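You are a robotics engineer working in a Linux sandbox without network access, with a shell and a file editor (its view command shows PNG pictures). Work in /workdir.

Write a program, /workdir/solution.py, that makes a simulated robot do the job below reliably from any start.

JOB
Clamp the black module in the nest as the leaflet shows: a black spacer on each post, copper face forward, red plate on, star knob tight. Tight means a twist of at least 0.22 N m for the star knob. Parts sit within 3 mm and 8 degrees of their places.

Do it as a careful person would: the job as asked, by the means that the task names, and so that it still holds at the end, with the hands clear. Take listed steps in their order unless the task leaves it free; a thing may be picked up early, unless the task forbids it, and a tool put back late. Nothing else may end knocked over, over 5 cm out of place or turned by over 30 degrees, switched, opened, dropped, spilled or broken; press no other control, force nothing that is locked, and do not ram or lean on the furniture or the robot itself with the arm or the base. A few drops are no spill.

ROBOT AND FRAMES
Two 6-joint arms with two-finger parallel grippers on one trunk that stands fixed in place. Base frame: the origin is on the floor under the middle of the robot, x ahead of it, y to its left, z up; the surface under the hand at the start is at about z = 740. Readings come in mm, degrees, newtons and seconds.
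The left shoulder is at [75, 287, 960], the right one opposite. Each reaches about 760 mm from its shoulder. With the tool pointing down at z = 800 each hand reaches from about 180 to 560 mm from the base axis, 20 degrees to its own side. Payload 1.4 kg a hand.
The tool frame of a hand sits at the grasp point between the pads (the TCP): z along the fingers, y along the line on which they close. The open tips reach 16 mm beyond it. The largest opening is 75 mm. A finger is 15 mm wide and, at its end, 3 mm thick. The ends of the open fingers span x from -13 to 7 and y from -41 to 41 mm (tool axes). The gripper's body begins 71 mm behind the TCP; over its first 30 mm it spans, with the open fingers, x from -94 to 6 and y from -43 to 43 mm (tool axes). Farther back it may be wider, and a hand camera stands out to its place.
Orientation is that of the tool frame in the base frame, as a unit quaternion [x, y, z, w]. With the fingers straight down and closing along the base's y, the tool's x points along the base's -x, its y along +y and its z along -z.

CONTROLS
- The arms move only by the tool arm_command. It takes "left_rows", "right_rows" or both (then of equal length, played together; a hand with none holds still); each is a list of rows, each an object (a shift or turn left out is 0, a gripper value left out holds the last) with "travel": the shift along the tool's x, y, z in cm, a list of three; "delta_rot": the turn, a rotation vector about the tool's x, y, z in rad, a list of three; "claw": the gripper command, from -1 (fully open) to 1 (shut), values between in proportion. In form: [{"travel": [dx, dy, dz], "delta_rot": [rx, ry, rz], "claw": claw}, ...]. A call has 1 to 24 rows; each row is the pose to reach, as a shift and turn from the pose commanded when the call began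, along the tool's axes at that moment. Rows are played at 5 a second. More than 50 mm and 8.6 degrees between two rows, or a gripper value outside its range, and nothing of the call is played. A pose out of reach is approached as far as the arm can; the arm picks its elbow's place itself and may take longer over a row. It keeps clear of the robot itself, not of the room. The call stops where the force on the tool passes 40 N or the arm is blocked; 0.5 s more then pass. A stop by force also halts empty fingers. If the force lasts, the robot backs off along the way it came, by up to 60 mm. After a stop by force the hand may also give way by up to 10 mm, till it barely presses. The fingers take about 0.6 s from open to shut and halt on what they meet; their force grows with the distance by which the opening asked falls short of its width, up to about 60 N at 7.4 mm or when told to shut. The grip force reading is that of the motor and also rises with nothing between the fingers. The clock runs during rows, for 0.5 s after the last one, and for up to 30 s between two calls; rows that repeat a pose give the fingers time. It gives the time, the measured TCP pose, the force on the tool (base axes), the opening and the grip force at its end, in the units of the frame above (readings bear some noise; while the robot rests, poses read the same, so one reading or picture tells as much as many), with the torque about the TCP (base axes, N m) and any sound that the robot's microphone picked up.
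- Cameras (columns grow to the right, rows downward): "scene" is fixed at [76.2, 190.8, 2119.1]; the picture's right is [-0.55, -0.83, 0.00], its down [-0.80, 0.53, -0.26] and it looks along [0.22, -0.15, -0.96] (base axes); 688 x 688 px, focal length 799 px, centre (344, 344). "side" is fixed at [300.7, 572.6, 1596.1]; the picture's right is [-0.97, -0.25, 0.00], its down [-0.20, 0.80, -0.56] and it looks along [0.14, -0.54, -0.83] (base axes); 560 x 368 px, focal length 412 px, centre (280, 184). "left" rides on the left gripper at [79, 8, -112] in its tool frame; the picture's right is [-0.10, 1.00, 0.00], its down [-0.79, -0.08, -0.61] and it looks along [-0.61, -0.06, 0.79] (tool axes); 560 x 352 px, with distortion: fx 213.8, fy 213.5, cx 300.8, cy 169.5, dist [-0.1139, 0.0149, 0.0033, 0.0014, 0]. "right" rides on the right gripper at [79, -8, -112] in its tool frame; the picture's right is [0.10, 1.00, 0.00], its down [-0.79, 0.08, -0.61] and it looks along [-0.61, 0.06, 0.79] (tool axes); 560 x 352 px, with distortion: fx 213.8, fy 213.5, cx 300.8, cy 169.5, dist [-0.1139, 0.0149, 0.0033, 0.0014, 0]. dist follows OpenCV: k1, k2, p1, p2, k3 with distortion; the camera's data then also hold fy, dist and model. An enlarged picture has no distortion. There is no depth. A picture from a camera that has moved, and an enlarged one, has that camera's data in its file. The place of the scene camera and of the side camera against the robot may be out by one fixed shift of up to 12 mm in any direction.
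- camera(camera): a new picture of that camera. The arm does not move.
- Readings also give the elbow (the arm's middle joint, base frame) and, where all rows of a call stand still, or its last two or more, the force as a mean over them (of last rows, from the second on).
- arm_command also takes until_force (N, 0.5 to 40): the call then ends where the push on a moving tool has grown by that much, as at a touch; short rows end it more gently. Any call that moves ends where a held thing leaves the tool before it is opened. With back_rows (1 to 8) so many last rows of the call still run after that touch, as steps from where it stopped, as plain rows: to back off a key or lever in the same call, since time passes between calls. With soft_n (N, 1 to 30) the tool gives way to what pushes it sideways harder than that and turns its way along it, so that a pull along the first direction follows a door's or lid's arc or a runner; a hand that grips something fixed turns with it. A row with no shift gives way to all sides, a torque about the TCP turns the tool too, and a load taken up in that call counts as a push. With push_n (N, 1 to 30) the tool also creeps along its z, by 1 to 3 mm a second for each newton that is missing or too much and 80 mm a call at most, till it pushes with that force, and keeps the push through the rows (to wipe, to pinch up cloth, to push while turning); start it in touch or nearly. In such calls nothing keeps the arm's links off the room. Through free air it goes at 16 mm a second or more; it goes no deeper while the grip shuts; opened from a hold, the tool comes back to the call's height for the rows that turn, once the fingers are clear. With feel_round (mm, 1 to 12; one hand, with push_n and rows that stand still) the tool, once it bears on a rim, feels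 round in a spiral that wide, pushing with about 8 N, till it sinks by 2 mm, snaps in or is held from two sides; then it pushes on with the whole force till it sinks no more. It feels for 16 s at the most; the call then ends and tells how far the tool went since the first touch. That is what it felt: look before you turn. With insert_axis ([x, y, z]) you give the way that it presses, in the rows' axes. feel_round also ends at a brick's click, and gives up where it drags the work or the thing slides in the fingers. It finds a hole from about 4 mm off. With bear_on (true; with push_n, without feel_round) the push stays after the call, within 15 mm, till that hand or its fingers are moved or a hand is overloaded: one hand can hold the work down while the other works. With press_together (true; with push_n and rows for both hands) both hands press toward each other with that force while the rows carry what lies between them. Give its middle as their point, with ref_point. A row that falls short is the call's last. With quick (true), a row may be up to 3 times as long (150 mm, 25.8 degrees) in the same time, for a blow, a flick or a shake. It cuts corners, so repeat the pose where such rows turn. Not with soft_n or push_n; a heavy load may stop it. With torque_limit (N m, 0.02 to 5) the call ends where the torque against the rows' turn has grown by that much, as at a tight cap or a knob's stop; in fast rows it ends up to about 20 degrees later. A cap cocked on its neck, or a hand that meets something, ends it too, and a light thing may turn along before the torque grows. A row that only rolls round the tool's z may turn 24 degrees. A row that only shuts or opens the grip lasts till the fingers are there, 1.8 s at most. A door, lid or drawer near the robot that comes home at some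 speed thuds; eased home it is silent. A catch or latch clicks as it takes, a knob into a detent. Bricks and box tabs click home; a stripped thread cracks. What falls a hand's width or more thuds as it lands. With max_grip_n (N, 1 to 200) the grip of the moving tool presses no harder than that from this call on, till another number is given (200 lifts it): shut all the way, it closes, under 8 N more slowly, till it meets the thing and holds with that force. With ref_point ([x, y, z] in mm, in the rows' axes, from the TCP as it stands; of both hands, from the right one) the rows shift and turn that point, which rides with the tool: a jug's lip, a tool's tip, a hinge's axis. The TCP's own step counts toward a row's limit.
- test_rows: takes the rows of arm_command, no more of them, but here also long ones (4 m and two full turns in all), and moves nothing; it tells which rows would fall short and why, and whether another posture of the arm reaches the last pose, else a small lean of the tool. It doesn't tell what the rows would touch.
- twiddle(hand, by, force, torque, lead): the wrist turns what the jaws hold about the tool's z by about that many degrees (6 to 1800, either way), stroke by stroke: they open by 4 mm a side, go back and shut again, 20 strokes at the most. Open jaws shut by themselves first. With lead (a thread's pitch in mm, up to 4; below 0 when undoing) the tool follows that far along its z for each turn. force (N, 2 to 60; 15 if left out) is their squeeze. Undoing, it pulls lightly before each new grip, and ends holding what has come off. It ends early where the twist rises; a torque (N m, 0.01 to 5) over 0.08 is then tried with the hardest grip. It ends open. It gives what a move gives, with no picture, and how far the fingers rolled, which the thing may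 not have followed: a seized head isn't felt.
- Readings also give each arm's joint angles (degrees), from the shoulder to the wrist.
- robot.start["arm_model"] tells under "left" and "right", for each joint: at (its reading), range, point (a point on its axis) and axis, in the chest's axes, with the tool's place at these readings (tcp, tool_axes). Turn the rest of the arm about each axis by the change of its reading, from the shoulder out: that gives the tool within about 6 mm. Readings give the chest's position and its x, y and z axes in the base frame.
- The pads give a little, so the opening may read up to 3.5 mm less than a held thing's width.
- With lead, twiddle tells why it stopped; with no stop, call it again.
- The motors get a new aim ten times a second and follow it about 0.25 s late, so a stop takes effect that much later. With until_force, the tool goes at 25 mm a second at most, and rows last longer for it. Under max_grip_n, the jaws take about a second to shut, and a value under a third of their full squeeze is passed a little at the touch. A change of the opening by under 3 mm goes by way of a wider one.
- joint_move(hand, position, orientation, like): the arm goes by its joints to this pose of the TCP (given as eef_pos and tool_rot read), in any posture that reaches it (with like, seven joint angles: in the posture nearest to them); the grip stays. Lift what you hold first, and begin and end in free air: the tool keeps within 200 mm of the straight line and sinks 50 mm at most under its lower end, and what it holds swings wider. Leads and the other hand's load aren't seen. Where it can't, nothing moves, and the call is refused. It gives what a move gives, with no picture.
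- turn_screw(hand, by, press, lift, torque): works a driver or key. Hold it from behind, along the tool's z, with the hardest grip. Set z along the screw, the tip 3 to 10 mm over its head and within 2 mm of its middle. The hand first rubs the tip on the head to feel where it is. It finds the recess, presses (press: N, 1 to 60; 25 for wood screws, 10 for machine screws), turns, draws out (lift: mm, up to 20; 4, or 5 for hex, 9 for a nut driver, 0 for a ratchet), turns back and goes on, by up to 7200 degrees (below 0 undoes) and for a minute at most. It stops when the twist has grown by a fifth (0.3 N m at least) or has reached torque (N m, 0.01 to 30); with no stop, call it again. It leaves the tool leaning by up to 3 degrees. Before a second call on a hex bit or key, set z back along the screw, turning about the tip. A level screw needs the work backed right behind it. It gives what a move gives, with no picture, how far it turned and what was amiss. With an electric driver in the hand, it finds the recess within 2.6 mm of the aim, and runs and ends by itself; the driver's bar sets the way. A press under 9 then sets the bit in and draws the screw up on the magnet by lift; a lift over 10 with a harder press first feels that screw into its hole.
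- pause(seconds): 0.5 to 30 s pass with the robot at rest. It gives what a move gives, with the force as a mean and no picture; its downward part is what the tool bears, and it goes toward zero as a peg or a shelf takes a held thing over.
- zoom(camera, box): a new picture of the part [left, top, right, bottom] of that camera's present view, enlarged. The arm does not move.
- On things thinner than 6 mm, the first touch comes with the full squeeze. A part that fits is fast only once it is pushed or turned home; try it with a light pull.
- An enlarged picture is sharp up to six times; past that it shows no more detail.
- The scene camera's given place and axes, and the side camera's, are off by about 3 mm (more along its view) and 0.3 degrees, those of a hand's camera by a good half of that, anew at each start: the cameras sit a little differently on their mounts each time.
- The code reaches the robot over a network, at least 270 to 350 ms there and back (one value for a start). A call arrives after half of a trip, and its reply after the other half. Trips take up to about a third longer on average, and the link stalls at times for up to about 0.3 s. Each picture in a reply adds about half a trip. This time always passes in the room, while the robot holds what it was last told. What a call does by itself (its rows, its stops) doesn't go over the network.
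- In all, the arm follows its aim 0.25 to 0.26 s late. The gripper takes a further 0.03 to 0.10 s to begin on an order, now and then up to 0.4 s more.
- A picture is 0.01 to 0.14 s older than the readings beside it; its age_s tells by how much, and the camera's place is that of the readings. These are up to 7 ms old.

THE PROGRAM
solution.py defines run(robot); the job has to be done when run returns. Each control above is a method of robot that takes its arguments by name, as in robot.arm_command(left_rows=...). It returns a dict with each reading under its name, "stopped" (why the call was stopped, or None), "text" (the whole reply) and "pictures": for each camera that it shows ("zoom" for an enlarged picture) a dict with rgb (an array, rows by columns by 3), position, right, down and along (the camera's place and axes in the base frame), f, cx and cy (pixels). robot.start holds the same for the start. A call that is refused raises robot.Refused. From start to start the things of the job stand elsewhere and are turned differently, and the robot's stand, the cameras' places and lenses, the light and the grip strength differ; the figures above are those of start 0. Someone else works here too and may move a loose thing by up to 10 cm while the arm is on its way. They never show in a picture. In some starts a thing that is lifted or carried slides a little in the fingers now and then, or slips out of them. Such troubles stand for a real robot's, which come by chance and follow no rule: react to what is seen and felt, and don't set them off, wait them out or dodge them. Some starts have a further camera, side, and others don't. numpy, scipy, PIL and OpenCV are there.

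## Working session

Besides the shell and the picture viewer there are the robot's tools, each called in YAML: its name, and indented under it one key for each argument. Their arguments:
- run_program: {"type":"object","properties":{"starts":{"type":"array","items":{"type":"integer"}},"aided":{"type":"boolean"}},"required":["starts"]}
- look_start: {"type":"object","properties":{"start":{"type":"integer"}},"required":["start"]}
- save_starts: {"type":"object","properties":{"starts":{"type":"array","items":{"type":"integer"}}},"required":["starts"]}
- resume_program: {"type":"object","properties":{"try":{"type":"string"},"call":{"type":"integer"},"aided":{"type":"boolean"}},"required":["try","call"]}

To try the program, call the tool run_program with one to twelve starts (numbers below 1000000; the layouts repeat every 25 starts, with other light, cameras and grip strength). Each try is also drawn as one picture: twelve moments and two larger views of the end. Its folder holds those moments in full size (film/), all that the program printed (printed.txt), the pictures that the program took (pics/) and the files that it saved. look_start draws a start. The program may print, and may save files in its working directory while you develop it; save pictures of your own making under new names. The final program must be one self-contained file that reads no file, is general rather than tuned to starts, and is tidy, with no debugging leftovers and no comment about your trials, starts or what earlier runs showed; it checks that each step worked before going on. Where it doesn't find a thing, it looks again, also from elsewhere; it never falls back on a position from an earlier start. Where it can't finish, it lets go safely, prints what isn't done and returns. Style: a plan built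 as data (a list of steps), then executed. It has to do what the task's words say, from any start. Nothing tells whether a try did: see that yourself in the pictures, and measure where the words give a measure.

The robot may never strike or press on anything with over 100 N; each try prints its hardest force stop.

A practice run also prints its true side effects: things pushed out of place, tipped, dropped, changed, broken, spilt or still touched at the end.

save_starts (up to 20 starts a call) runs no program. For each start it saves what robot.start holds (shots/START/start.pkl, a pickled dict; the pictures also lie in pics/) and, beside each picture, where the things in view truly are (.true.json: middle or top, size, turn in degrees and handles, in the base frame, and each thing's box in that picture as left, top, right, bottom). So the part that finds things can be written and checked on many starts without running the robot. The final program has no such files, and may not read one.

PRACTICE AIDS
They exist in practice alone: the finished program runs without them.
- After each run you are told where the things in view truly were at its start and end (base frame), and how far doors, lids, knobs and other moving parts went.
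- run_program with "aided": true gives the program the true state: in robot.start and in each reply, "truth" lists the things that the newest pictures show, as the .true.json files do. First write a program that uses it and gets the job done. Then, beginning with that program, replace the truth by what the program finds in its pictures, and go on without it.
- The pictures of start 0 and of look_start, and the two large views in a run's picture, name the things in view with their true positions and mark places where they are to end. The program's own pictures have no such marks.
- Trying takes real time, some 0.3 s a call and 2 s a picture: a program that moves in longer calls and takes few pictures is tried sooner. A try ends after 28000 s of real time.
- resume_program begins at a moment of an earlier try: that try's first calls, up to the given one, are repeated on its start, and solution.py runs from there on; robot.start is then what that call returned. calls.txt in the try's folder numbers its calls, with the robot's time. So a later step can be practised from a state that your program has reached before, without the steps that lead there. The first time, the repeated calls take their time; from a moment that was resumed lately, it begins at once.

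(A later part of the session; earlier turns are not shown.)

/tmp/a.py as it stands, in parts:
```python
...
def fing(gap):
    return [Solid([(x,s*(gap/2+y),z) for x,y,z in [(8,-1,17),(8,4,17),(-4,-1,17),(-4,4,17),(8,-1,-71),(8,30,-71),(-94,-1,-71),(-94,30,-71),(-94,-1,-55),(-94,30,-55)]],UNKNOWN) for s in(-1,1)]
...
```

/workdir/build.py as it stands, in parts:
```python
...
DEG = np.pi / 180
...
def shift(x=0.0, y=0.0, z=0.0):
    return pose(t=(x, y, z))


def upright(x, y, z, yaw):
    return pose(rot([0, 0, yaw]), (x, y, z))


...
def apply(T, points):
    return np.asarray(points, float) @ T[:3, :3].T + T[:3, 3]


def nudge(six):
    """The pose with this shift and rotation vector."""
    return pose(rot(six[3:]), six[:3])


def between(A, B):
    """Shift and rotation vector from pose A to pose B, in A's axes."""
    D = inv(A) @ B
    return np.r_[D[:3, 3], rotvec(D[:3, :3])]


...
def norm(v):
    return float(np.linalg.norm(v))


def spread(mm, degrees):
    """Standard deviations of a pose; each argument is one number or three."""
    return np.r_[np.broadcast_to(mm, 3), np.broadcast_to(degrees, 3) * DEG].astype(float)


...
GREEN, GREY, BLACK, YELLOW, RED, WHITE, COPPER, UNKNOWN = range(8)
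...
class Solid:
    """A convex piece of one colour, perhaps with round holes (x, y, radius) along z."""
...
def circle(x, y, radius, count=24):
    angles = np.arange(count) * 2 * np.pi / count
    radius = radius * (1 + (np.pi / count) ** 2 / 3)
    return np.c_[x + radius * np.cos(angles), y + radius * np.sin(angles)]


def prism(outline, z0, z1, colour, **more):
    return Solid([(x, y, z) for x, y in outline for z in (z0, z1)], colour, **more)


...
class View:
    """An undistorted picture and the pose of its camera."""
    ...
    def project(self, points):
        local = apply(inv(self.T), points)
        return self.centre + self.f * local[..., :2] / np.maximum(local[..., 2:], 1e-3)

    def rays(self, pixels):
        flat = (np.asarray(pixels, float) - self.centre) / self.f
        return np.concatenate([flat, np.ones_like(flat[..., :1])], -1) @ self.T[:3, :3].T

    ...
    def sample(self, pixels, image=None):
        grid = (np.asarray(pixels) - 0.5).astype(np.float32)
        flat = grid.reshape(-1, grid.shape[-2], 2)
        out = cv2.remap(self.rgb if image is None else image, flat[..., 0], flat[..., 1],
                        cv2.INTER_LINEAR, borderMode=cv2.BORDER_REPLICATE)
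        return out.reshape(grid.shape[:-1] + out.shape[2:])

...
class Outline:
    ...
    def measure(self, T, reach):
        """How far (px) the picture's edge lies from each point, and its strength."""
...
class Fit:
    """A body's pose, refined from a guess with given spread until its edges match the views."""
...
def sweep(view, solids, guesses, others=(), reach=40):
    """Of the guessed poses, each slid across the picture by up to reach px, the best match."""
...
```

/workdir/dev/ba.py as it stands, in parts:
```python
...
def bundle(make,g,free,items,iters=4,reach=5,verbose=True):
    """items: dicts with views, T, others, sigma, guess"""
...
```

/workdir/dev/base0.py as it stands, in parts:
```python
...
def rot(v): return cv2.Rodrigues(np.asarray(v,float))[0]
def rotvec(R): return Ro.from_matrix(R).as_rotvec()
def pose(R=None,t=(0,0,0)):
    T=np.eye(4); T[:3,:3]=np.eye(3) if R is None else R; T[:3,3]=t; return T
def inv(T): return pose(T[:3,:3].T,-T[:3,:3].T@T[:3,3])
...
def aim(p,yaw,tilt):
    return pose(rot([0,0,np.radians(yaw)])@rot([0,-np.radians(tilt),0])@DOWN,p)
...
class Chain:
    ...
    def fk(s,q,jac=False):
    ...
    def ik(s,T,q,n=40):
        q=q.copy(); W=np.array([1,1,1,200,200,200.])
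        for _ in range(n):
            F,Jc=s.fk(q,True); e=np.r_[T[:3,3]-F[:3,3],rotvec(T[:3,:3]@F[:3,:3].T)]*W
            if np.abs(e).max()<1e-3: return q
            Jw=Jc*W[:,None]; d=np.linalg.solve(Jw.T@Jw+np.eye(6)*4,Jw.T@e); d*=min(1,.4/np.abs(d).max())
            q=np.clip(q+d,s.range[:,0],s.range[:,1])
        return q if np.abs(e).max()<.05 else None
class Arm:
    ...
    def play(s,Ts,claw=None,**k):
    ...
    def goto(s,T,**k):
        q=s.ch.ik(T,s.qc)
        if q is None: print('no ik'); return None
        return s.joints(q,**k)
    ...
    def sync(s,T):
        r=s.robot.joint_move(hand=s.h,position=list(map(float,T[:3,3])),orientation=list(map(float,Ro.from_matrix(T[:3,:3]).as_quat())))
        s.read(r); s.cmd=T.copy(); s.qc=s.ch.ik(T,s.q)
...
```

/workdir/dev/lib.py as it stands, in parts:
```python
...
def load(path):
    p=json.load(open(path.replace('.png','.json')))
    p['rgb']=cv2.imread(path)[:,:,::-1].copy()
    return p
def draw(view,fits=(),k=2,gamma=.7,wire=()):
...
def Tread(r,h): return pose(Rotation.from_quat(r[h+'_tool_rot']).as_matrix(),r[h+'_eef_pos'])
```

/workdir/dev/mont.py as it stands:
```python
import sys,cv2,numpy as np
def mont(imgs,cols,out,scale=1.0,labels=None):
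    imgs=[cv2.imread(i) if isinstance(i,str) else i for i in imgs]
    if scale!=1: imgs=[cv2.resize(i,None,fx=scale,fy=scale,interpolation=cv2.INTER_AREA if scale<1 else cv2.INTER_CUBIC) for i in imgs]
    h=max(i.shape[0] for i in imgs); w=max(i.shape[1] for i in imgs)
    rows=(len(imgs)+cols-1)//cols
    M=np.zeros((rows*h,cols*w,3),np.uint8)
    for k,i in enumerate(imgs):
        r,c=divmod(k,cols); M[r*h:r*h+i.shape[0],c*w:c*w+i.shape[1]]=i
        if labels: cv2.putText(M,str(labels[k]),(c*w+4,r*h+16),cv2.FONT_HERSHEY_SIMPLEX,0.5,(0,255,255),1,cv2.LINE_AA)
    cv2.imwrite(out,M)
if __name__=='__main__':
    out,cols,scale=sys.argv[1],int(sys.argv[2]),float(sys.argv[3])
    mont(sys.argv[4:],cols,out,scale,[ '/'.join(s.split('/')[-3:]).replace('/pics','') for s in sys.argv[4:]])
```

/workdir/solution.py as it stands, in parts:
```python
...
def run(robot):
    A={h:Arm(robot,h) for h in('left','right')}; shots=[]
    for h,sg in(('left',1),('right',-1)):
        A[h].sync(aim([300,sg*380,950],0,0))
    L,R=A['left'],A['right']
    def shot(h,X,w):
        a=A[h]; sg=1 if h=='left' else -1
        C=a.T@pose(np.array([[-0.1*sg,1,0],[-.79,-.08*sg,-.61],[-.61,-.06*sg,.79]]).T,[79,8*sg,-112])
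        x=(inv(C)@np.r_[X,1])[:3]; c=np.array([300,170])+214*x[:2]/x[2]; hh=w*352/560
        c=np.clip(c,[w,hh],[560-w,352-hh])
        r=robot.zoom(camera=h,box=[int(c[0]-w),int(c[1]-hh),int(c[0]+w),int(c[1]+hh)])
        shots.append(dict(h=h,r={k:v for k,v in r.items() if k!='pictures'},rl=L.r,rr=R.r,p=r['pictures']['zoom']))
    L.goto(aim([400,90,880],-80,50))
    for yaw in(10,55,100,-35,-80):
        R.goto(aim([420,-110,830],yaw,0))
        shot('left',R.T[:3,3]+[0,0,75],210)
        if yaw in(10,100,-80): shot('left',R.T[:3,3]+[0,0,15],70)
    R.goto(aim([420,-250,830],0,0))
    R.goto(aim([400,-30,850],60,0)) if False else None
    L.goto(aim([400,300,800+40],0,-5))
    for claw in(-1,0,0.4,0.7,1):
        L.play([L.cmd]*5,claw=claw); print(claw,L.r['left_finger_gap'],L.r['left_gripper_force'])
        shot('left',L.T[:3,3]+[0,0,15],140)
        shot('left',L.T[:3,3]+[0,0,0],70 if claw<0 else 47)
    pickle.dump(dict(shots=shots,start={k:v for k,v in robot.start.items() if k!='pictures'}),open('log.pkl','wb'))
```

View /tmp/m.png

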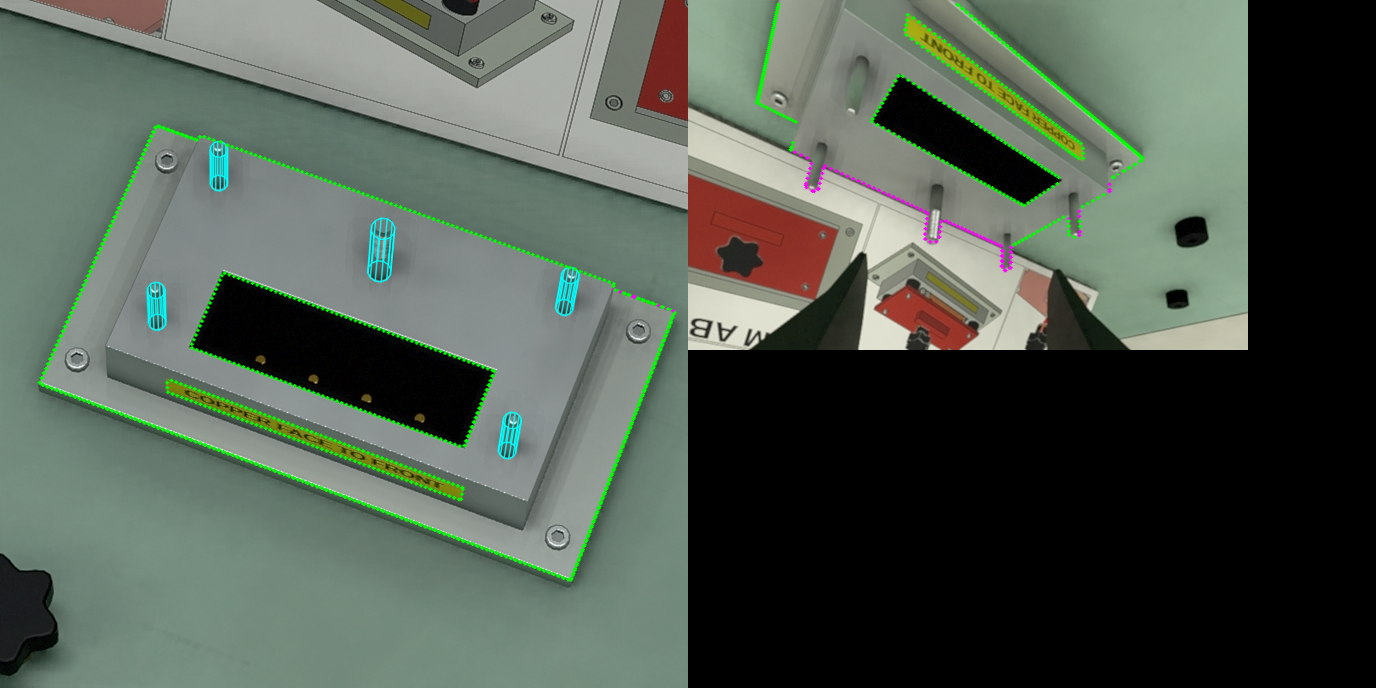

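```bash
cd /workdir; cat > /tmp/c.py <<'E'
import sys; sys.path.insert(0,'/workdir/dev')
from lib import *
from base0 import Chain,J
from scipy.optimize import least_squares
D=pickle.load(open('/workdir/runs/005_start3/log.pkl','rb')); F=pickle.load(open('/tmp/fits2.pkl','rb'))
d0=pickle.load(open('/workdir/shots/3/start.pkl','rb'))
data={}
for h in('left','right'):
    ch=Chain(D['start']['arm_model'][h],np.array(D['start']['chest position'])); M=inv(Tread(d0,h))@View(d0['pictures'][h]).T
    data[h]=(ch,M,[])
    for s,T in zip(D['shots'],F):
        if s['h']!=h: continue
        C=View(s['p']).T; q=ch.ik(C@inv(M),np.radians(s['r'][h+'_joint angles'])[J])
        data[h][2].append((q,inv(T)@C))
def grav(ch,q):
    T,Jc=ch.fk(q,True); out=np.zeros(6)
    # link masses at rough centres
    R=np.eye(3);t=np.zeros(3);A=[];P=[]
    for a,p,d in zip(ch.axis,ch.point,q-ch.at):
        A.append(R@a);P.append(R@p+t); Ri=rot(a*d); t=t+R@(p-Ri@p); R=R@Ri
    cs=[(1,1.4,(P[1]+P[2])/2),(2,1.0,(P[2]+P[3])/2),(3,.45,(P[3]+P[4])/2),(4,.4,P[5]),(5,.7,apply(T,[-40,0,-95]))]
    for k,m,c in cs:
        for j in range(k+1): out[j]+=np.cross(c-P[j],[0,0,-9.81*m])@A[j]/1000
    return out
def run(nm,idx,show=False):
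    def res(x,detail=False):
        N=upright(457+x[0],-62+x[1],746,-np.pi/2+x[2]*DEG); out=[]
        for k,h in enumerate(('left','right')):
            ch,M,L=data[h]; p=np.zeros(24); p[idx]=x[3+k*len(idx):3+(k+1)*len(idx)]
            for q,Cn in L:
                T=ch.fk(q+p[:6]*DEG+p[6:12]*DEG*grav(ch,q))@nudge(np.r_[p[12:15],p[15:18]*DEG])
                out.append(between(T,N@Cn@inv(M))/[1,1,1,DEG,DEG,DEG])
        out=np.array(out)
        return out if detail else np.r_[(out*[1,1,1,3,3,3]).ravel(),x[3:]*.1]
    r=least_squares(res,np.zeros(3+2*len(idx)),loss='soft_l1'); e=res(r.x,True)
    print(nm,'nest',r.x[:3],'rms',e.std(0)); print(r.x[3:].reshape(2,-1))
    if show: print(e)
run('offsets',[0,1,2,3,4,5])
run('offsets+mount',[0,1,2,3,4,5,12,13,14])
run('offsets+sag+mount',[0,1,2,3,4,5,7,8,9,10,12,13,14],True)
E
python3 /tmp/c.py
```

```text
offsets nest [-1.44 -1.66  1.73] rms [1.57 1.43 0.51 0.12 0.22 0.16]
[[-0.93  0.16  0.75  0.53  1.07 -0.04]
 [ 2.17 -1.4   1.52 -2.94  1.74  0.24]]
offsets+mount nest [-0.31  0.46  1.93] rms [0.55 0.75 0.32 0.11 0.23 0.16]
[[-1.26 -0.49  1.33  0.61  1.05 -0.19 -1.2  -1.1   2.83]
 [ 2.22 -0.37  0.29 -2.75  1.71  0.09  2.81  0.76 -2.06]]
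offsets+sag+mount nest [-1.1   0.2   1.89] rms [0.42 0.76 0.33 0.13 0.19 0.16]
[[-1.16 -1.37 -0.35  0.77  1.07 -0.13  0.05  0.32  0.41  0.78 -1.27 -1.12  5.29]
 [ 2.27 -1.15 -0.24 -2.66  1.73  0.17  0.05  0.14  0.23  1.11  2.68  0.69 -0.51]]
[[ 0.2   1.32 -0.26  0.15 -0.   -0.1 ]
 [ 0.08  1.4   0.28 -0.05 -0.06  0.12]
 [ 1.05 -1.18 -0.24  0.07  0.05  0.18]
 [ 0.13  0.    0.33  0.11  0.09  0.17]
 [-0.28 -0.01  1.02 -0.07 -0.05 -0.16]
 [-0.08 -0.46 -0.32  0.22  0.21  0.12]
 [ 0.06  0.06 -0.12  0.34  0.65 -0.35]
 [-0.43 -0.09 -0.22 -0.08  0.4   0.01]
 [ 0.24  1.6  -0.22  0.12  0.06 -0.15]
 [-0.06 -0.19 -0.    0.01 -0.11  0.09]
 [-0.83 -0.04  0.28  0.2  -0.29 -0.2 ]
 [-0.04 -0.3   0.04 -0.02 -0.09  0.05]
 [ 0.04 -1.08 -0.21  0.03  0.    0.11]
 [ 0.26  0.27  0.33 -0.07 -0.09 -0.05]
 [ 0.48 -0.53  0.17 -0.04 -0.03  0.02]
 [ 0.75 -0.6  -0.32  0.1   0.15  0.26]
 [-0.14 -0.07 -0.37 -0.21  0.07  0.16]
 [-1.01 -0.13 -0.29 -0.05  0.11 -0.08]
 [-0.15 -0.28 -0.23  0.03  0.02  0.05]
 [-0.25  0.26 -0.1   0.19  0.21 -0.25]
 [ 0.03  0.01  0.2   0.18 -0.05 -0.06]
 [ 0.01  0.98  0.07  0.04 -0.12 -0.12]
 [-0.47  0.88  0.34 -0.05 -0.02 -0.07]
 [-0.16 -0.9   0.48 -0.11 -0.3   0.15]
 [ 0.13 -0.71 -0.45  0.16 -0.04  0.2 ]
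 [ 0.42  1.46  0.16 -0.11 -0.14 -0.2 ]]
```

```bash
cd /workdir; cat dev/base0.py > solution.py; cat >> solution.py <<'E'
def run(robot):
    A={h:Arm(robot,h) for h in('left','right')}; shots=[]; rng=np.random.default_rng(1); segs=[]
    for h,sg in(('left',1),('right',-1)):
        A[h].sync(aim([300,sg*380,950],0,0))
    L,R=A['left'],A['right']
    def shot(h,X,w,tag):
        a=A[h]; sg=1 if h=='left' else -1
        C=a.T@pose(np.array([[-0.1*sg,1,0],[-.79,-.08*sg,-.61],[-.61,-.06*sg,.79]]).T,[79,8*sg,-112])
        x=(inv(C)@np.r_[X,1])[:3]; c=np.array([300,170])+214*x[:2]/x[2]; hh=w*352/560
        c=np.clip(c,[w,hh],[560-w,352-hh])
        r=robot.zoom(camera=h,box=[int(c[0]-w),int(c[1]-hh),int(c[0]+w),int(c[1]+hh)])
        shots.append(dict(h=h,r=a.r,p=r['pictures']['zoom'],tag=tag,X=X))
    T={t['name']:t for t in robot.start['truth']}; print(T.keys())
    for h,nm,X,w in(('left','module',[348,168,761],110),('left','knob',[385,44,757],70),('left','spacer',[314,344,748],60),('right','plate',[474,-275,750],200)):
        a=A[h]; sg=1 if h=='left' else -1; X=np.array(X,float); b=np.degrees(np.arctan2(X[1]-sg*300,X[0]-60))
        a.goto(aim(X+[0,0,120],b,10))
        for dy,tilt in((-100,0),(-60,25),(-20,0),(0,35),(40,10),(70,30),(100,10)):
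            P=aim(X,b+dy,tilt); P=P@pose(None,[25,0,-30]); P[2,3]=max(P[2,3],(815 if nm!='spacer' else 795) if tilt<20 else 830)
            if a.goto(P) is None: continue
            a.play([a.cmd]); shot(h,X,w,nm)
        a.goto(aim([330,sg*330,900],0,0))
    for h,P in(('right',aim([500,-150,850],15,20)),('right',aim([330,-330,850],0,0)),('left',aim([520,250,830],20,10))):
        a=A[h]; a.goto(P); q0=a.qc.copy(); n0=len(a.log); d=np.radians([.22,.8,.55,.5,.3,.35]); sgn=np.ones(6)
        for k in range(30):
            sgn=np.where(rng.random(6)<.3,-sgn,sgn); sgn=np.where(np.abs(a.q-q0)>.03,np.sign(q0-a.q),sgn)
            c=a.q+sgn*(d+np.radians(rng.uniform(0,.4,6)))
            a.play([a.ch.fk(a.qc+(c-a.qc)*x) for x in((.5,.8,1) if k%2 else (1,1))])
        segs.append((h,n0,len(a.log)))
    pickle.dump(dict(shots=shots,segs=segs,log={h:A[h].log for h in A},start={k:v for k,v in robot.start.items() if k!='pictures'}),open('log.pkl','wb'))
E
```

```text
(no output)
```

run_program:
  starts: [10]
  aided: true

```text
start 10: the program ran to its end; ended at 279 s after 187 calls; force stops 0; side effects: none; picture: runs/007_start10/film.png
truly, at the start (base frame, mm): sample module middle [348.0, 168.0, 761.0], turned 85.0 degrees; clamp plate middle [474.0, -275.0, 750.0], turned 148.0 degrees; nest spacer middle [301.0, 63.0, 748.0], turned 14.0 degrees; nest spacer middle [540.0, 318.0, 748.0], turned -157.0 degrees; nest spacer middle [314.0, 344.0, 748.0], turned 97.0 degrees; nest spacer middle [427.0, 211.0, 748.0], turned -97.0 degrees; star knob middle [385.0, 44.0, 757.0], turned 10.0 degrees; long sleeve middle [398.0, -675.0, 773.0], turned -90.0 degrees; long sleeve middle [463.0, -675.0, 773.0], turned -90.0 degrees; nest leaflet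 middle [635.0, 37.0, 873.0], turned -93.0 degrees
truly, at the end (base frame, mm): sample module middle [348.0, 168.0, 761.0], turned 85.0 degrees; clamp plate middle [474.0, -275.0, 750.0], turned 148.0 degrees; nest spacer middle [301.0, 63.0, 748.0], turned 14.0 degrees; nest spacer middle [540.0, 318.0, 748.0], turned -157.0 degrees; nest spacer middle [314.0, 344.0, 748.0], turned 97.0 degrees; nest spacer middle [427.0, 211.0, 748.0], turned -97.0 degrees; star knob middle [385.0, 44.0, 757.0], turned 10.0 degrees; nest leaflet middle [635.0, 37.0, 873.0], turned -93.0 degrees; long sleeve middle [398.0, -675.0, 773.0], turned -90.0 degrees; long sleeve middle [463.0, -675.0, 773.0], turned -90.0 degrees
dict_keys(['sample module', 'clamp plate', 'nest spacer', 'star knob', 'long sleeve', 'nest leaflet'])
```

```bash
cd /workdir; python3 - <<'E'
import pickle,sys; sys.path.insert(0,'dev')
from base0 import *
from mont import mont
D=pickle.load(open('runs/007_start10/log.pkl','rb'))
def qmeas(r,h,ch):
    q=np.radians(r[h+'_joint angles'])[J]; F,Jc=ch.fk(q,True)
    e=np.r_[np.array(r[h+'_eef_pos'])-F[:3,3],rotvec(Ro.from_quat(r[h+'_tool_rot']).as_matrix()@F[:3,:3].T)]
    W=np.r_[[1/.08]*3,[1/np.radians(.04)]*3]; A=np.vstack([Jc*W[:,None],np.eye(6)/np.radians(.03)])
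    return q+np.linalg.lstsq(A,np.r_[e*W,np.zeros(6)],rcond=None)[0]
for h,n0,n1 in D['segs']:
    ch=Chain(D['start']['arm_model'][h],np.array(D['start']['chest position'])); L=D['log'][h][n0-1:n1]
    Q=np.array([qmeas(l['r'],h,ch) for l in L]); C=np.array([l['qc'] for l in L])
    tau=np.array([(ch.fk(q,True)[1]*np.array([1e-3]*3+[1]*3)[:,None]).T@np.r_[l['r'][h+'_wrist_force'],l['r'][h+'_moment']] for q,l in zip(Q,L)])
    print(h,np.degrees(Q[0]),'K',np.array([-np.polyfit((C-Q)[:,j],tau[:,j],1)[0] for j in range(6)]),'tau res',np.array([np.std(tau[:,j]-np.polyval(np.polyfit((C-Q)[:,j],tau[:,j],1),(C-Q)[:,j])) for j in range(6)]))
    Q,C=np.degrees(Q),np.degrees(C)
    for j in range(6):
        pre=(C[1:,j]-Q[:-1,j]); post=(C[1:,j]-Q[1:,j]); mv=np.abs(pre-post)
        print('  J',j,' '.join(f'{n}: {np.mean(post[m]):.2f}±{np.std(post[m]):.2f} stuck {np.mean(mv[m]<.06):.2f} slope {np.polyfit(pre[m],post[m],1)[0]:.2f}' for n,m in(('+',pre>0),('-',pre<0))), 'ramp/step', np.abs(post[1::2]).mean().round(2),np.abs(post[::2]).mean().round(2))
S=D['shots']; g=lambda p:(255*(p[:,:,::-1]/255.)**.55).astype(np.uint8)
print([s['tag'] for s in S])
mont([g(S[i]['p']['rgb']) for i in(0,3,5,7,10,12,15,17,22)],3,'/tmp/m.png')
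E
```

```text
right [18.9  37.53 83.39 39.55 91.26  3.51] K [ 42.75   8.52  79.57 -34.48   4.02   3.27] tau res [0.21 0.6  1.11 0.95 0.09 0.04]
  J 0 +: 0.19±0.07 stuck 0.22 slope 0.07 -: -0.13±0.09 stuck 0.00 slope 0.18 ramp/step 0.15 0.18
  J 1 +: 0.74±0.17 stuck 0.15 slope 0.44 -: -0.78±0.11 stuck 0.12 slope 0.41 ramp/step 0.8 0.73
  J 2 +: 0.33±0.25 stuck 0.11 slope 0.43 -: -0.57±0.20 stuck 0.33 slope 0.19 ramp/step 0.47 0.55
  J 3 +: 0.38±0.17 stuck 0.07 slope 0.29 -: -0.32±0.21 stuck 0.00 slope 0.85 ramp/step 0.32 0.38
  J 4 +: 0.33±0.10 stuck 0.13 slope 0.45 -: -0.28±0.12 stuck 0.00 slope 0.30 ramp/step 0.32 0.29
  J 5 +: 0.28±0.10 stuck 0.00 slope 0.20 -: -0.23±0.12 stuck 0.07 slope 0.18 ramp/step 0.23 0.28
right [ -5.48  17.4  115.9   46.38  90.08  -5.49] K [19.68  1.53 62.4   6.47  1.68  4.9 ] tau res [0.14 0.32 0.64 0.6  0.09 0.03]
  J 0 +: 0.22±0.08 stuck 0.48 slope 0.18 -: -0.10±0.08 stuck 0.00 slope -0.00 ramp/step 0.19 0.18
  J 1 +: 0.53±0.18 stuck 0.08 slope 0.41 -: -0.72±0.19 stuck 0.12 slope 0.60 ramp/step 0.64 0.63
  J 2 +: 0.41±0.15 stuck 0.00 slope -0.42 -: -0.49±0.15 stuck 0.06 slope 0.35 ramp/step 0.42 0.49
  J 3 +: 0.37±0.13 stuck 0.00 slope 0.16 -: -0.26±0.14 stuck 0.00 slope -0.22 ramp/step 0.33 0.32
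  J 4 +: 0.35±0.12 stuck 0.38 slope 0.30 -: -0.32±0.12 stuck 0.35 slope 0.23 ramp/step 0.35 0.32
  J 5 +: 0.35±0.09 stuck 0.12 slope 0.00 -: -0.18±0.11 stuck 0.00 slope 0.48 ramp/step 0.33 0.22
left [ 5.16 47.96 69.43 53.89 93.83 24.71] K [47.32  1.3  96.13 25.96  6.74  8.67] tau res [0.24 0.59 0.97 0.98 0.12 0.1 ]
  J 0 +: 0.21±0.08 stuck 0.11 slope 0.28 -: -0.23±0.08 stuck 0.08 slope -0.27 ramp/step 0.21 0.23
  J 1 +: 0.76±0.20 stuck 0.21 slope 0.25 -: -0.87±0.18 stuck 0.12 slope 0.95 ramp/step 0.87 0.77
  J 2 +: 0.21±0.26 stuck 0.00 slope -1.08 -: -0.41±0.26 stuck 0.16 slope -0.28 ramp/step 0.33 0.43
  J 3 +: 0.29±0.29 stuck 0.14 slope 2.18 -: -0.28±0.24 stuck 0.06 slope 0.48 ramp/step 0.27 0.38
  J 4 +: 0.30±0.11 stuck 0.21 slope -0.19 -: -0.32±0.12 stuck 0.25 slope -0.16 ramp/step 0.3 0.32
  J 5 +: 0.30±0.10 stuck 0.05 slope 0.31 -: -0.26±0.12 stuck 0.00 slope 0.74 ramp/step 0.28 0.29
['module', 'module', 'module', 'module', 'module', 'module', 'module', 'knob', 'knob', 'knob', 'knob', 'knob', 'knob', 'knob', 'spacer', 'spacer', 'spacer', 'spacer', 'spacer', 'spacer', 'spacer', 'plate', 'plate', 'plate', 'plate', 'plate', 'plate', 'plate']
```

View /tmp/m.png

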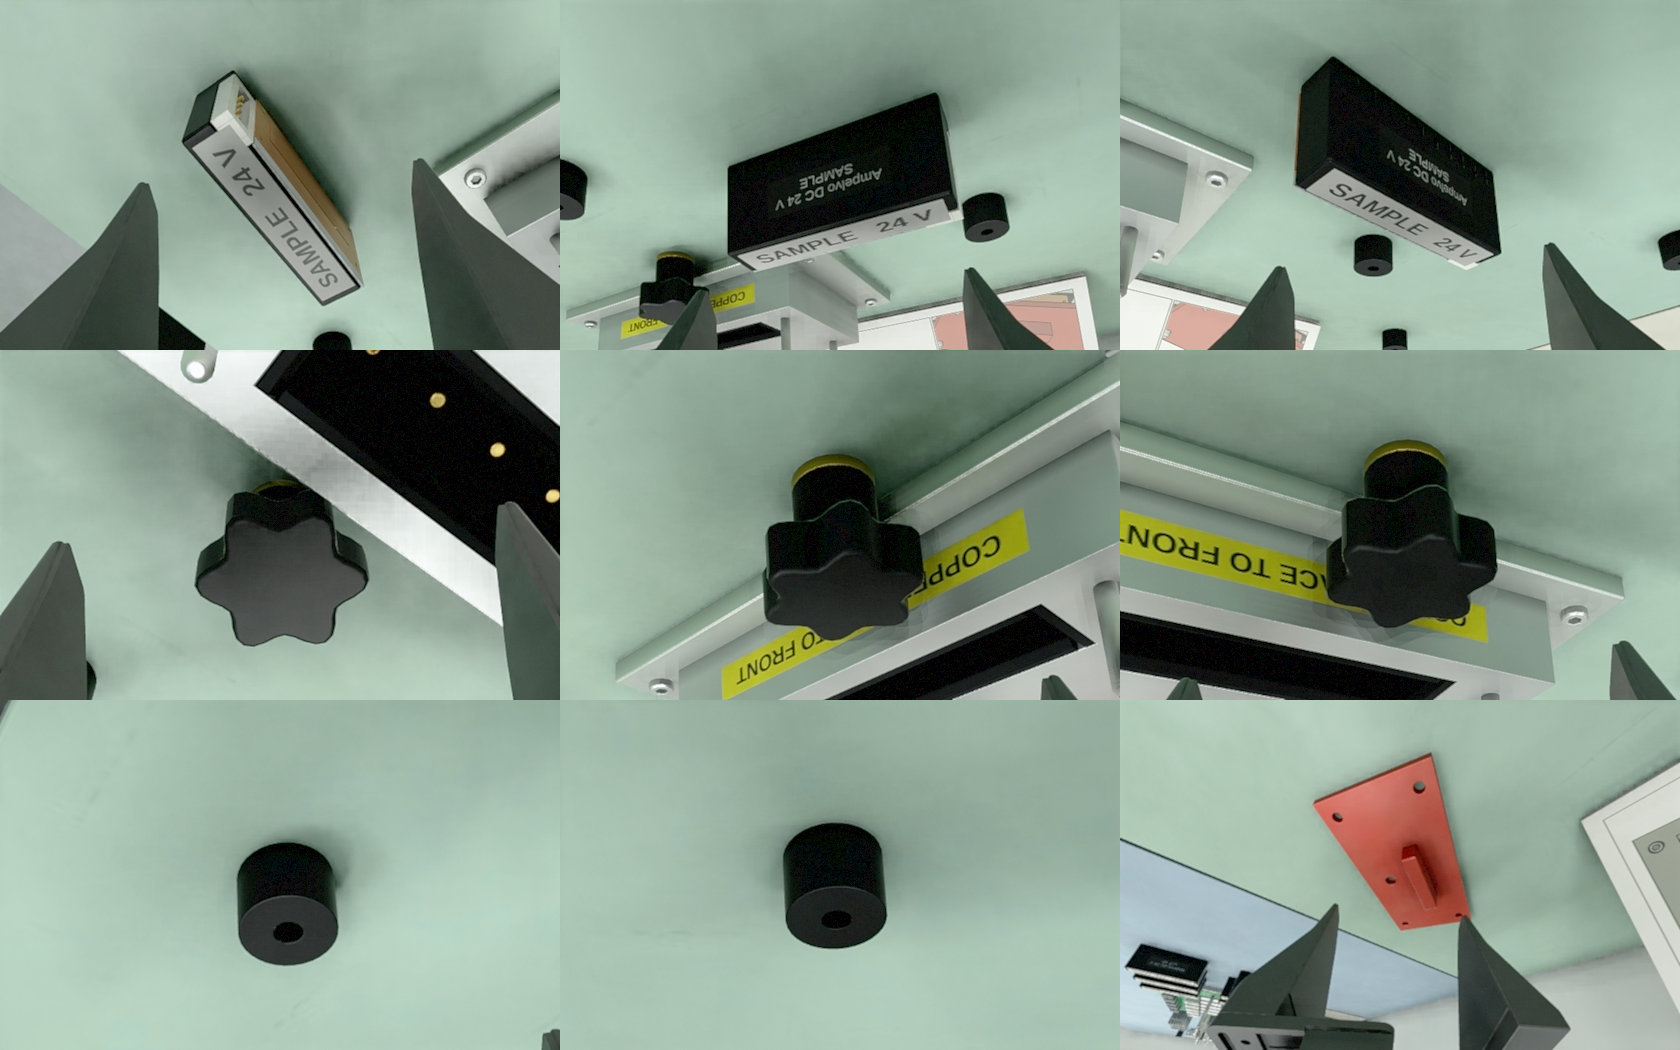

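```bash
cd /workdir; cat > /tmp/d.py <<'E'
import sys; sys.path.insert(0,'/workdir/dev'); sys.path.insert(0,'/tmp')
from ba import *
from a import fing
D=pickle.load(open('/workdir/runs/007_start10/log.pkl','rb'))
def spacer(g): return [prism(circle(0,0,g['r'],32),0,g['h'],BLACK)]
def plate(g):
    return [box((-78,78),(-g['w'],g['w']),(0,g['t']),RED,holes=[(x,y,4) for x in(-65,65) for y in(-29,29)]+[(0,18,5)]),box((-30,30),(-15,-5),(0,21),RED)]
def module(g):
    return [box((-45,45),(g['y0'],g['y1']),(0,g['h']),BLACK),box((g['lx0'],g['lx1']),(g['ly0'],g['ly1']),(40,g['h']+.05),WHITE),box((g['cx0'],g['cx1']),(g['cy'],-5),(g['cz0'],g['cz1']),COPPER),box((33,45.2),(-10.2,0),(2,42.2),UNKNOWN)]
def knob(g):
    S=[prism(circle(0,0,g['rs'],24),g['zb'],22,BLACK),prism(circle(0,0,g['rb'],24),0,g['zb'],YELLOW)]
    lobe=np.array([(g['R'],g['a']),(g['R']-g['e'],g['b']),(g['rn']*np.cos(np.pi/6),g['rn']/2)]); lobe=np.r_[lobe,lobe*(1,-1)]; lobe=np.r_[lobe,-lobe]
    return S+[prism(lobe@rot([0,0,k*np.pi/3])[:2,:2].T,g['z0'],g['z1'],BLACK) for k in range(3)]
G={'spacer':(spacer,dict(r=11,h=16),97,['h']),'plate':(plate,dict(w=40,t=6),148,['w','t']),
 'module':(module,dict(y0=-8.5,y1=10,h=42,lx0=-42,lx1=42,ly0=-6,ly1=8,cx0=-44,cx1=33,cy=-10,cz0=2,cz1=40),85,['y0','y1','h','lx0','lx1','ly0','ly1','cx0','cy','cz0','cz1']),
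 'knob':(knob,dict(rs=9.5,rb=9.5,zb=2,R=20,a=1.5,e=1.5,b=3.5,rn=15,z0=20,z1=34),10,['rs','rb','zb','z0'])}
ims=[]; keep={}
for nm,(mk,g,yaw,free) in G.items():
    items=[]
    for s in D['shots']:
        if s['tag']!=nm: continue
        v=View(s['p']); N=upright(*s['X'][:2],740,yaw*DEG); oth=[(fing(75),Tread(s['r'],s['h']))]
        T,sc=sweep(v,mk(g),[shift(*(v.T[:3,2]*dz))@N@upright(0,0,0,a*DEG) for a in(-4,0,4) for dz in(-10,0,10)],oth,reach=120)
        f=Fit([v],mk(g),T,spread(10,3),oth,reaches=(16,10,6,3))
        items.append(dict(views=[v],T=f.T,guess=f.T,sigma=spread(10,3),others=oth))
    print(nm); g=bundle(mk,g,free,items,iters=5); keep[nm]=[(I['views'][0],I['T']) for I in items]
    print([round(I['fit'].share,2) for I in items])
    def rect(I,o,u,w,nu,nw,k=6):
        a,b=np.meshgrid(np.arange(nu*k)/k,np.arange(nw*k)/k); P=np.array(o)+a[...,None]*np.array(u)+b[...,None]*np.array(w)
        v=I['views'][0]; im=(255*(v.sample(v.project(apply(I['T'],P)))[:,:,::-1]/255)**.5).astype(np.uint8)
        im[::k*10,::3]=(0,255,255); im[::3,::k*10]=(0,255,255); return im
    if nm=='module': ims+=[rect(items[0],(-50,20,42),(1,0,0),(0,-1,0),100,40),rect(items[0],(-50,-10,50),(1,0,0),(0,0,-1),100,56),draw(items[0]['views'][0],[items[0]['fit']],k=1),draw(items[5]['views'][0],[items[5]['fit']],k=1)]
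    if nm=='knob': ims+=[rect(items[0],(-30,20,34),(1,0,0),(0,-1,0),60,41,8),draw(items[3]['views'][0],[items[3]['fit']],k=1)]
    if nm=='plate': ims+=[draw(items[2]['views'][0],[items[2]['fit']],k=1)]
    if nm=='spacer': ims+=[rect(items[1],(-20,20,16),(1,0,0),(0,-1,0),41,41,8)]
v=View(load('/workdir/runs/002_start5/pics/009_zoom.png')); S=module(g if 0 else G['module'][1]); T,sc=sweep(v,S,[upright(575,243,740,154*DEG)],reach=60); f=Fit([v],S,T,spread(10,(.3,.3,5)))
ims.append(rect(dict(views=[v],T=f.T),(-50,20,42),(1,0,0),(0,-1,0),100,40))
mont(ims,3,'/tmp/m.png')
E
python3 /tmp/d.py
```

```text
spacer
0.981 0.155 {'h': (15.67, 0.08)}
0.983 0.082 {'h': (15.65, 0.08)}
[0.92, 0.97, 1.0, 0.99, 1.0, 1.0, 1.0]
plate
1.0 0.064 {'w': (39.79, 0.17), 't': (6.04, 0.36)}
1.0 0.061 {'w': (39.81, 0.18), 't': (6.05, 0.4)}
[1.0, 1.0, 1.0, 1.0, 1.0, 1.0, 1.0]
module
0.827 0.149 {'y0': (-8.28, 1.78), 'y1': (10.1, 1.77), 'h': (41.22, 0.22), 'lx0': (-42.01, 0.14), 'lx1': (41.84, 0.18), 'ly0': (-7.03, 1.78), 'ly1': (8.32, 1.77), 'cx0': (-45.4, 2.61), 'cy': (-9.46, 1.9), 'cz0': (3.08, 3.64), 'cz1': (40.0, 4.47)}
0.952 0.09 {'y0': (-7.91, 1.91), 'y1': (10.19, 1.89), 'h': (41.43, 0.28), 'lx0': (-42.14, 0.16), 'lx1': (41.63, 0.21), 'ly0': (-7.04, 4.47), 'ly1': (8.46, 1.9), 'cx0': (-44.93, 0.3), 'cy': (-9.17, 1.9), 'cz0': (3.43, 0.74), 'cz1': (39.82, 4.21)}
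[0.98, 1.0, 1.0, 1.0, 0.99, 0.86, 0.84]
knob
0.635 0.772 {'rs': (10.17, 0.09), 'rb': (10.14, 0.09), 'zb': (3.37, 0.1), 'z0': (21.26, 0.11)}
0.905 0.318 {'rs': (10.36, 0.05), 'rb': (10.31, 0.05), 'zb': (3.53, 0.06), 'z0': (22.04, 0.1)}
[0.88, 0.94, 0.89, 0.88, 0.95, 0.9, 0.88]
```

View /tmp/m.png

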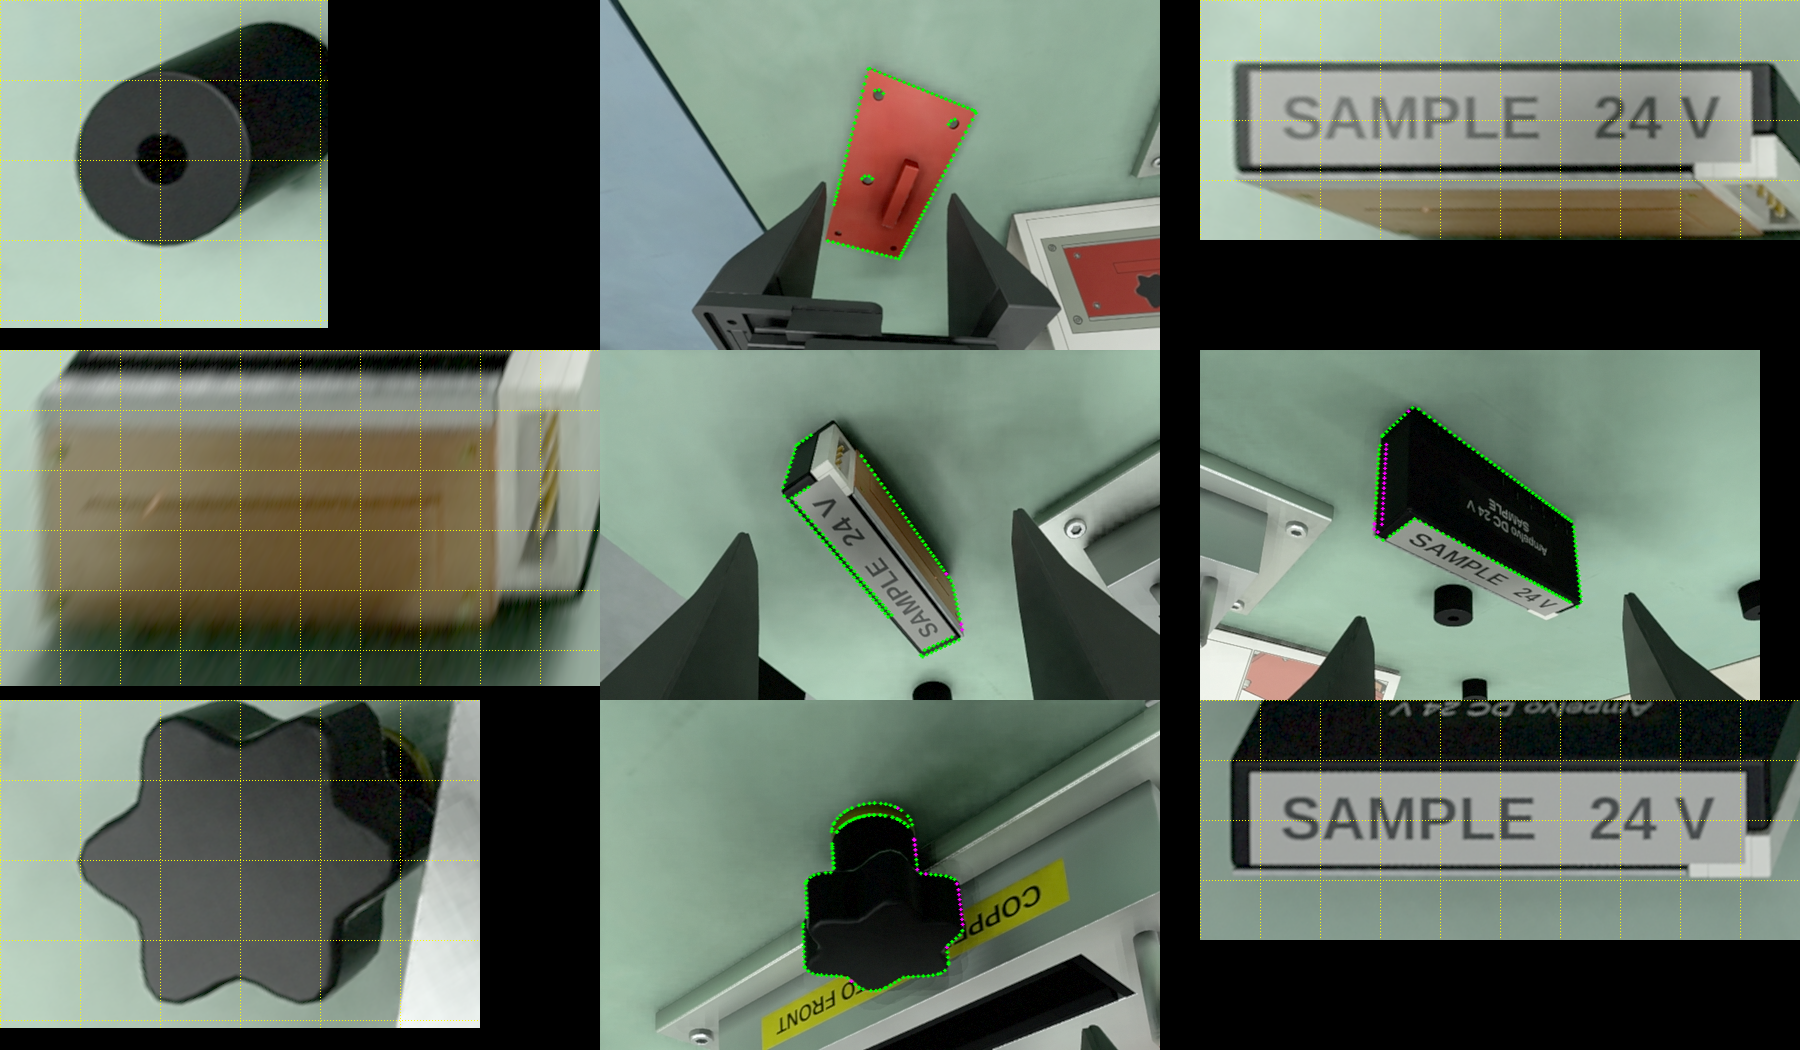

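```bash
cd /workdir; cat > /tmp/e.py <<'E'
import sys; sys.path.insert(0,'/workdir/dev'); sys.path.insert(0,'/tmp')
from lib import *
from scipy.optimize import least_squares
g=dict(xf=6.,xf2=6.,xf3=6.,zt=16.,t0=2.3,t1=3.,z2=-11.,t2=7.4,t3=24.,xb=-5.,xb1=-12.,xb2=-28.,i0=0.,i2=0.3,i3=1.,c=1.)
def fingers(g,gap):
    tip=[(g['xf']-g['c'],g['i0'],g['zt']),(g['xf']-g['c'],g['t0'],g['zt']),(g['xb'],g['i0'],g['zt']),(g['xb'],g['t0'],g['zt']),(g['xf'],g['i0'],g['zt']-1.5),(g['xf'],g['t1'],g['zt']-1.5),(g['xb1'],g['i0'],6)]
    mid=[(g['xf2'],g['i2'],g['z2']),(g['xf2'],g['t2'],g['z2']),(g['xb2'],g['i2'],g['z2']),(g['xb2'],g['t2'],g['z2'])]
    base=[(g['xf3'],g['i3'],-52),(g['xf3'],g['t3'],-52),(-75,g['i3'],-52),(-75,g['t3'],-52)]
    return [Solid([(x,s*(gap/2+y),z) for x,y,z in P],BLACK) for s in(-1,1) for P in(tip+mid,mid+base)]
items=[]
def undist(p):
    K=np.array([[p['f'],0,p['cx']-.5],[0,p['fy'],p['cy']-.5],[0,0,1]]); K2=K.copy(); K2[1,1]=p['f']
    return {**p,'rgb':cv2.undistort(p['rgb'],K,np.array(p['dist']),None,K2)}
def M0(st,h):
    d=pickle.load(open(f'/workdir/shots/{st}/start.pkl','rb')); return inv(Tread(d,h))@View(d['pictures'][h]).T,d
for st in range(15):
    for h in('left','right'):
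        M,d=M0(st,h); items.append(((st,h),View(undist(d['pictures'][h]),M),75.))
for s in pickle.load(open('/workdir/runs/006_start5/log.pkl','rb'))['shots'][8:16]: items.append(((5,'left'),View(s['p'],M0(5,'left')[0]),s['rl']['left_finger_gap']))
for f,st in(('007_start10',10),('005_start3',3)):
    for s in pickle.load(open(f'/workdir/runs/{f}/log.pkl','rb'))['shots'][::2]: items.append(((st,s['h']),View(s['p'],M0(st,s['h'])[0]),75.))
keys=sorted({i[0] for i in items}); off={k:np.zeros(3) for k in keys}; names=list(g)
for it in range(3):
    R=[]; fits=[]
    for k,v,gap in items:
        f=Fit([v],fingers(g,gap),shift(*off[k]),spread(2,.001),reaches=(14,6,3) if v.f>600 else(5,3)); fits.append(f)
        if f.count<10: continue
        o=f.outlines[0]; a,b=o.measure(f.T,6); ok=(b>.5)&(o.points[:,2]>-48)
        px=v.project(apply(f.T,o.points))+o.normals*a[:,None]; r=v.rays(px)[ok]; r/=np.linalg.norm(r,axis=1)[:,None]
        sel=np.arange(len(r))[::max(1,len(r)//60)]
        R.append((k,gap,v.T[:3,3],r[sel],np.linalg.norm(o.points[ok]-v.T[:3,3],axis=1)[sel],v.f)); off[k]=f.T[:3,3]
    def res(x):
        G=dict(zip(names,x)); O=x[len(names):].reshape(-1,3); out=[]; S=fingers(G,0)[2:]
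        for k,gap,e,r,d,f in R:
            P=e-O[keys.index(k)]+r[:,None]*(d[:,None]+np.linspace(-14,14,57))[...,None]; P[...,1]=np.abs(P[...,1])-gap/2
            out.append(np.min([(P@s.planes[:,:3].T+s.planes[:,3]).max(-1).min(-1) for s in S],0)*min(f,700)/d)
        return np.r_[np.concatenate(out),O.ravel()/1.5*.5,(x[:len(names)]-x0[:len(names)])*.3,(G['zt']-16)*20]
    x0=np.r_[[g[n] for n in names],np.concatenate([off[k] for k in keys])]
    r=least_squares(res,x0,loss='soft_l1',f_scale=.3,max_nfev=8,diff_step=None); g=dict(zip(names,r.x)); O=r.x[len(names):].reshape(-1,3); off=dict(zip(keys,O))
    print({k:round(float(x),2) for k,x in g.items()},np.median(np.abs(r.fun)),O.mean(0),O.std(0))
print({k:off[k] for k in keys if k[0] in(3,5,10)})
mont([draw(items[i][1],[fits[i]],k=1) for i in(31,33,35,37)],2,'/tmp/m.png')
E
time python3 /tmp/e.py
```

```text
{'xf': 6.0, 'xf2': 6.0, 'xf3': 6.0, 'zt': 16.23, 't0': 2.29, 't1': 2.99, 'z2': -10.99, 't2': 7.42, 't3': 23.99, 'xb': -5.0, 'xb1': -12.02, 'xb2': -27.52, 'i0': 0.0, 'i2': 0.3, 'i3': 1.0, 'c': 1.0} 0.23995916606949452 [-0.11  0.21 -0.9 ] [1.29 1.15 1.13]
{'xf': 6.0, 'xf2': 6.0, 'xf3': 6.0, 'zt': 16.19, 't0': 2.29, 't1': 3.0, 'z2': -11.38, 't2': 7.42, 't3': 23.99, 'xb': -5.0, 'xb1': -12.02, 'xb2': -27.43, 'i0': -0.0, 'i2': 0.3, 'i3': 1.0, 'c': 1.0} 0.2576783974137969 [-0.04  0.2  -1.22] [1.34 1.18 1.45]
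{'xf': 6.0, 'xf2': 6.0, 'xf3': 6.0, 'zt': 16.35, 't0': 2.29, 't1': 3.0, 'z2': -11.38, 't2': 7.42, 't3': 23.99, 'xb': -5.0, 'xb1': -12.02, 'xb2': -27.05, 'i0': -0.0, 'i2': 0.32, 'i3': 1.0, 'c': 1.0} 0.2746711420527184 [ 0.05  0.18 -1.2 ] [1.38 1.18 1.61]
{(3, 'left'): array([ 1.21,  1.12, -1.33]), (3, 'right'): array([-2.02, -0.86,  1.81]), (5, 'left'): array([ 0.31,  2.01, -0.82]), (5, 'right'): array([-1.66,  0.88, -1.09]), (10, 'left'): array([-1.1 , -1.08, -3.63]), (10, 'right'): array([ 1.21, -0.63, -0.07])}
real	3m32.789s
user	3m32.283s
sys	0m0.991s
```

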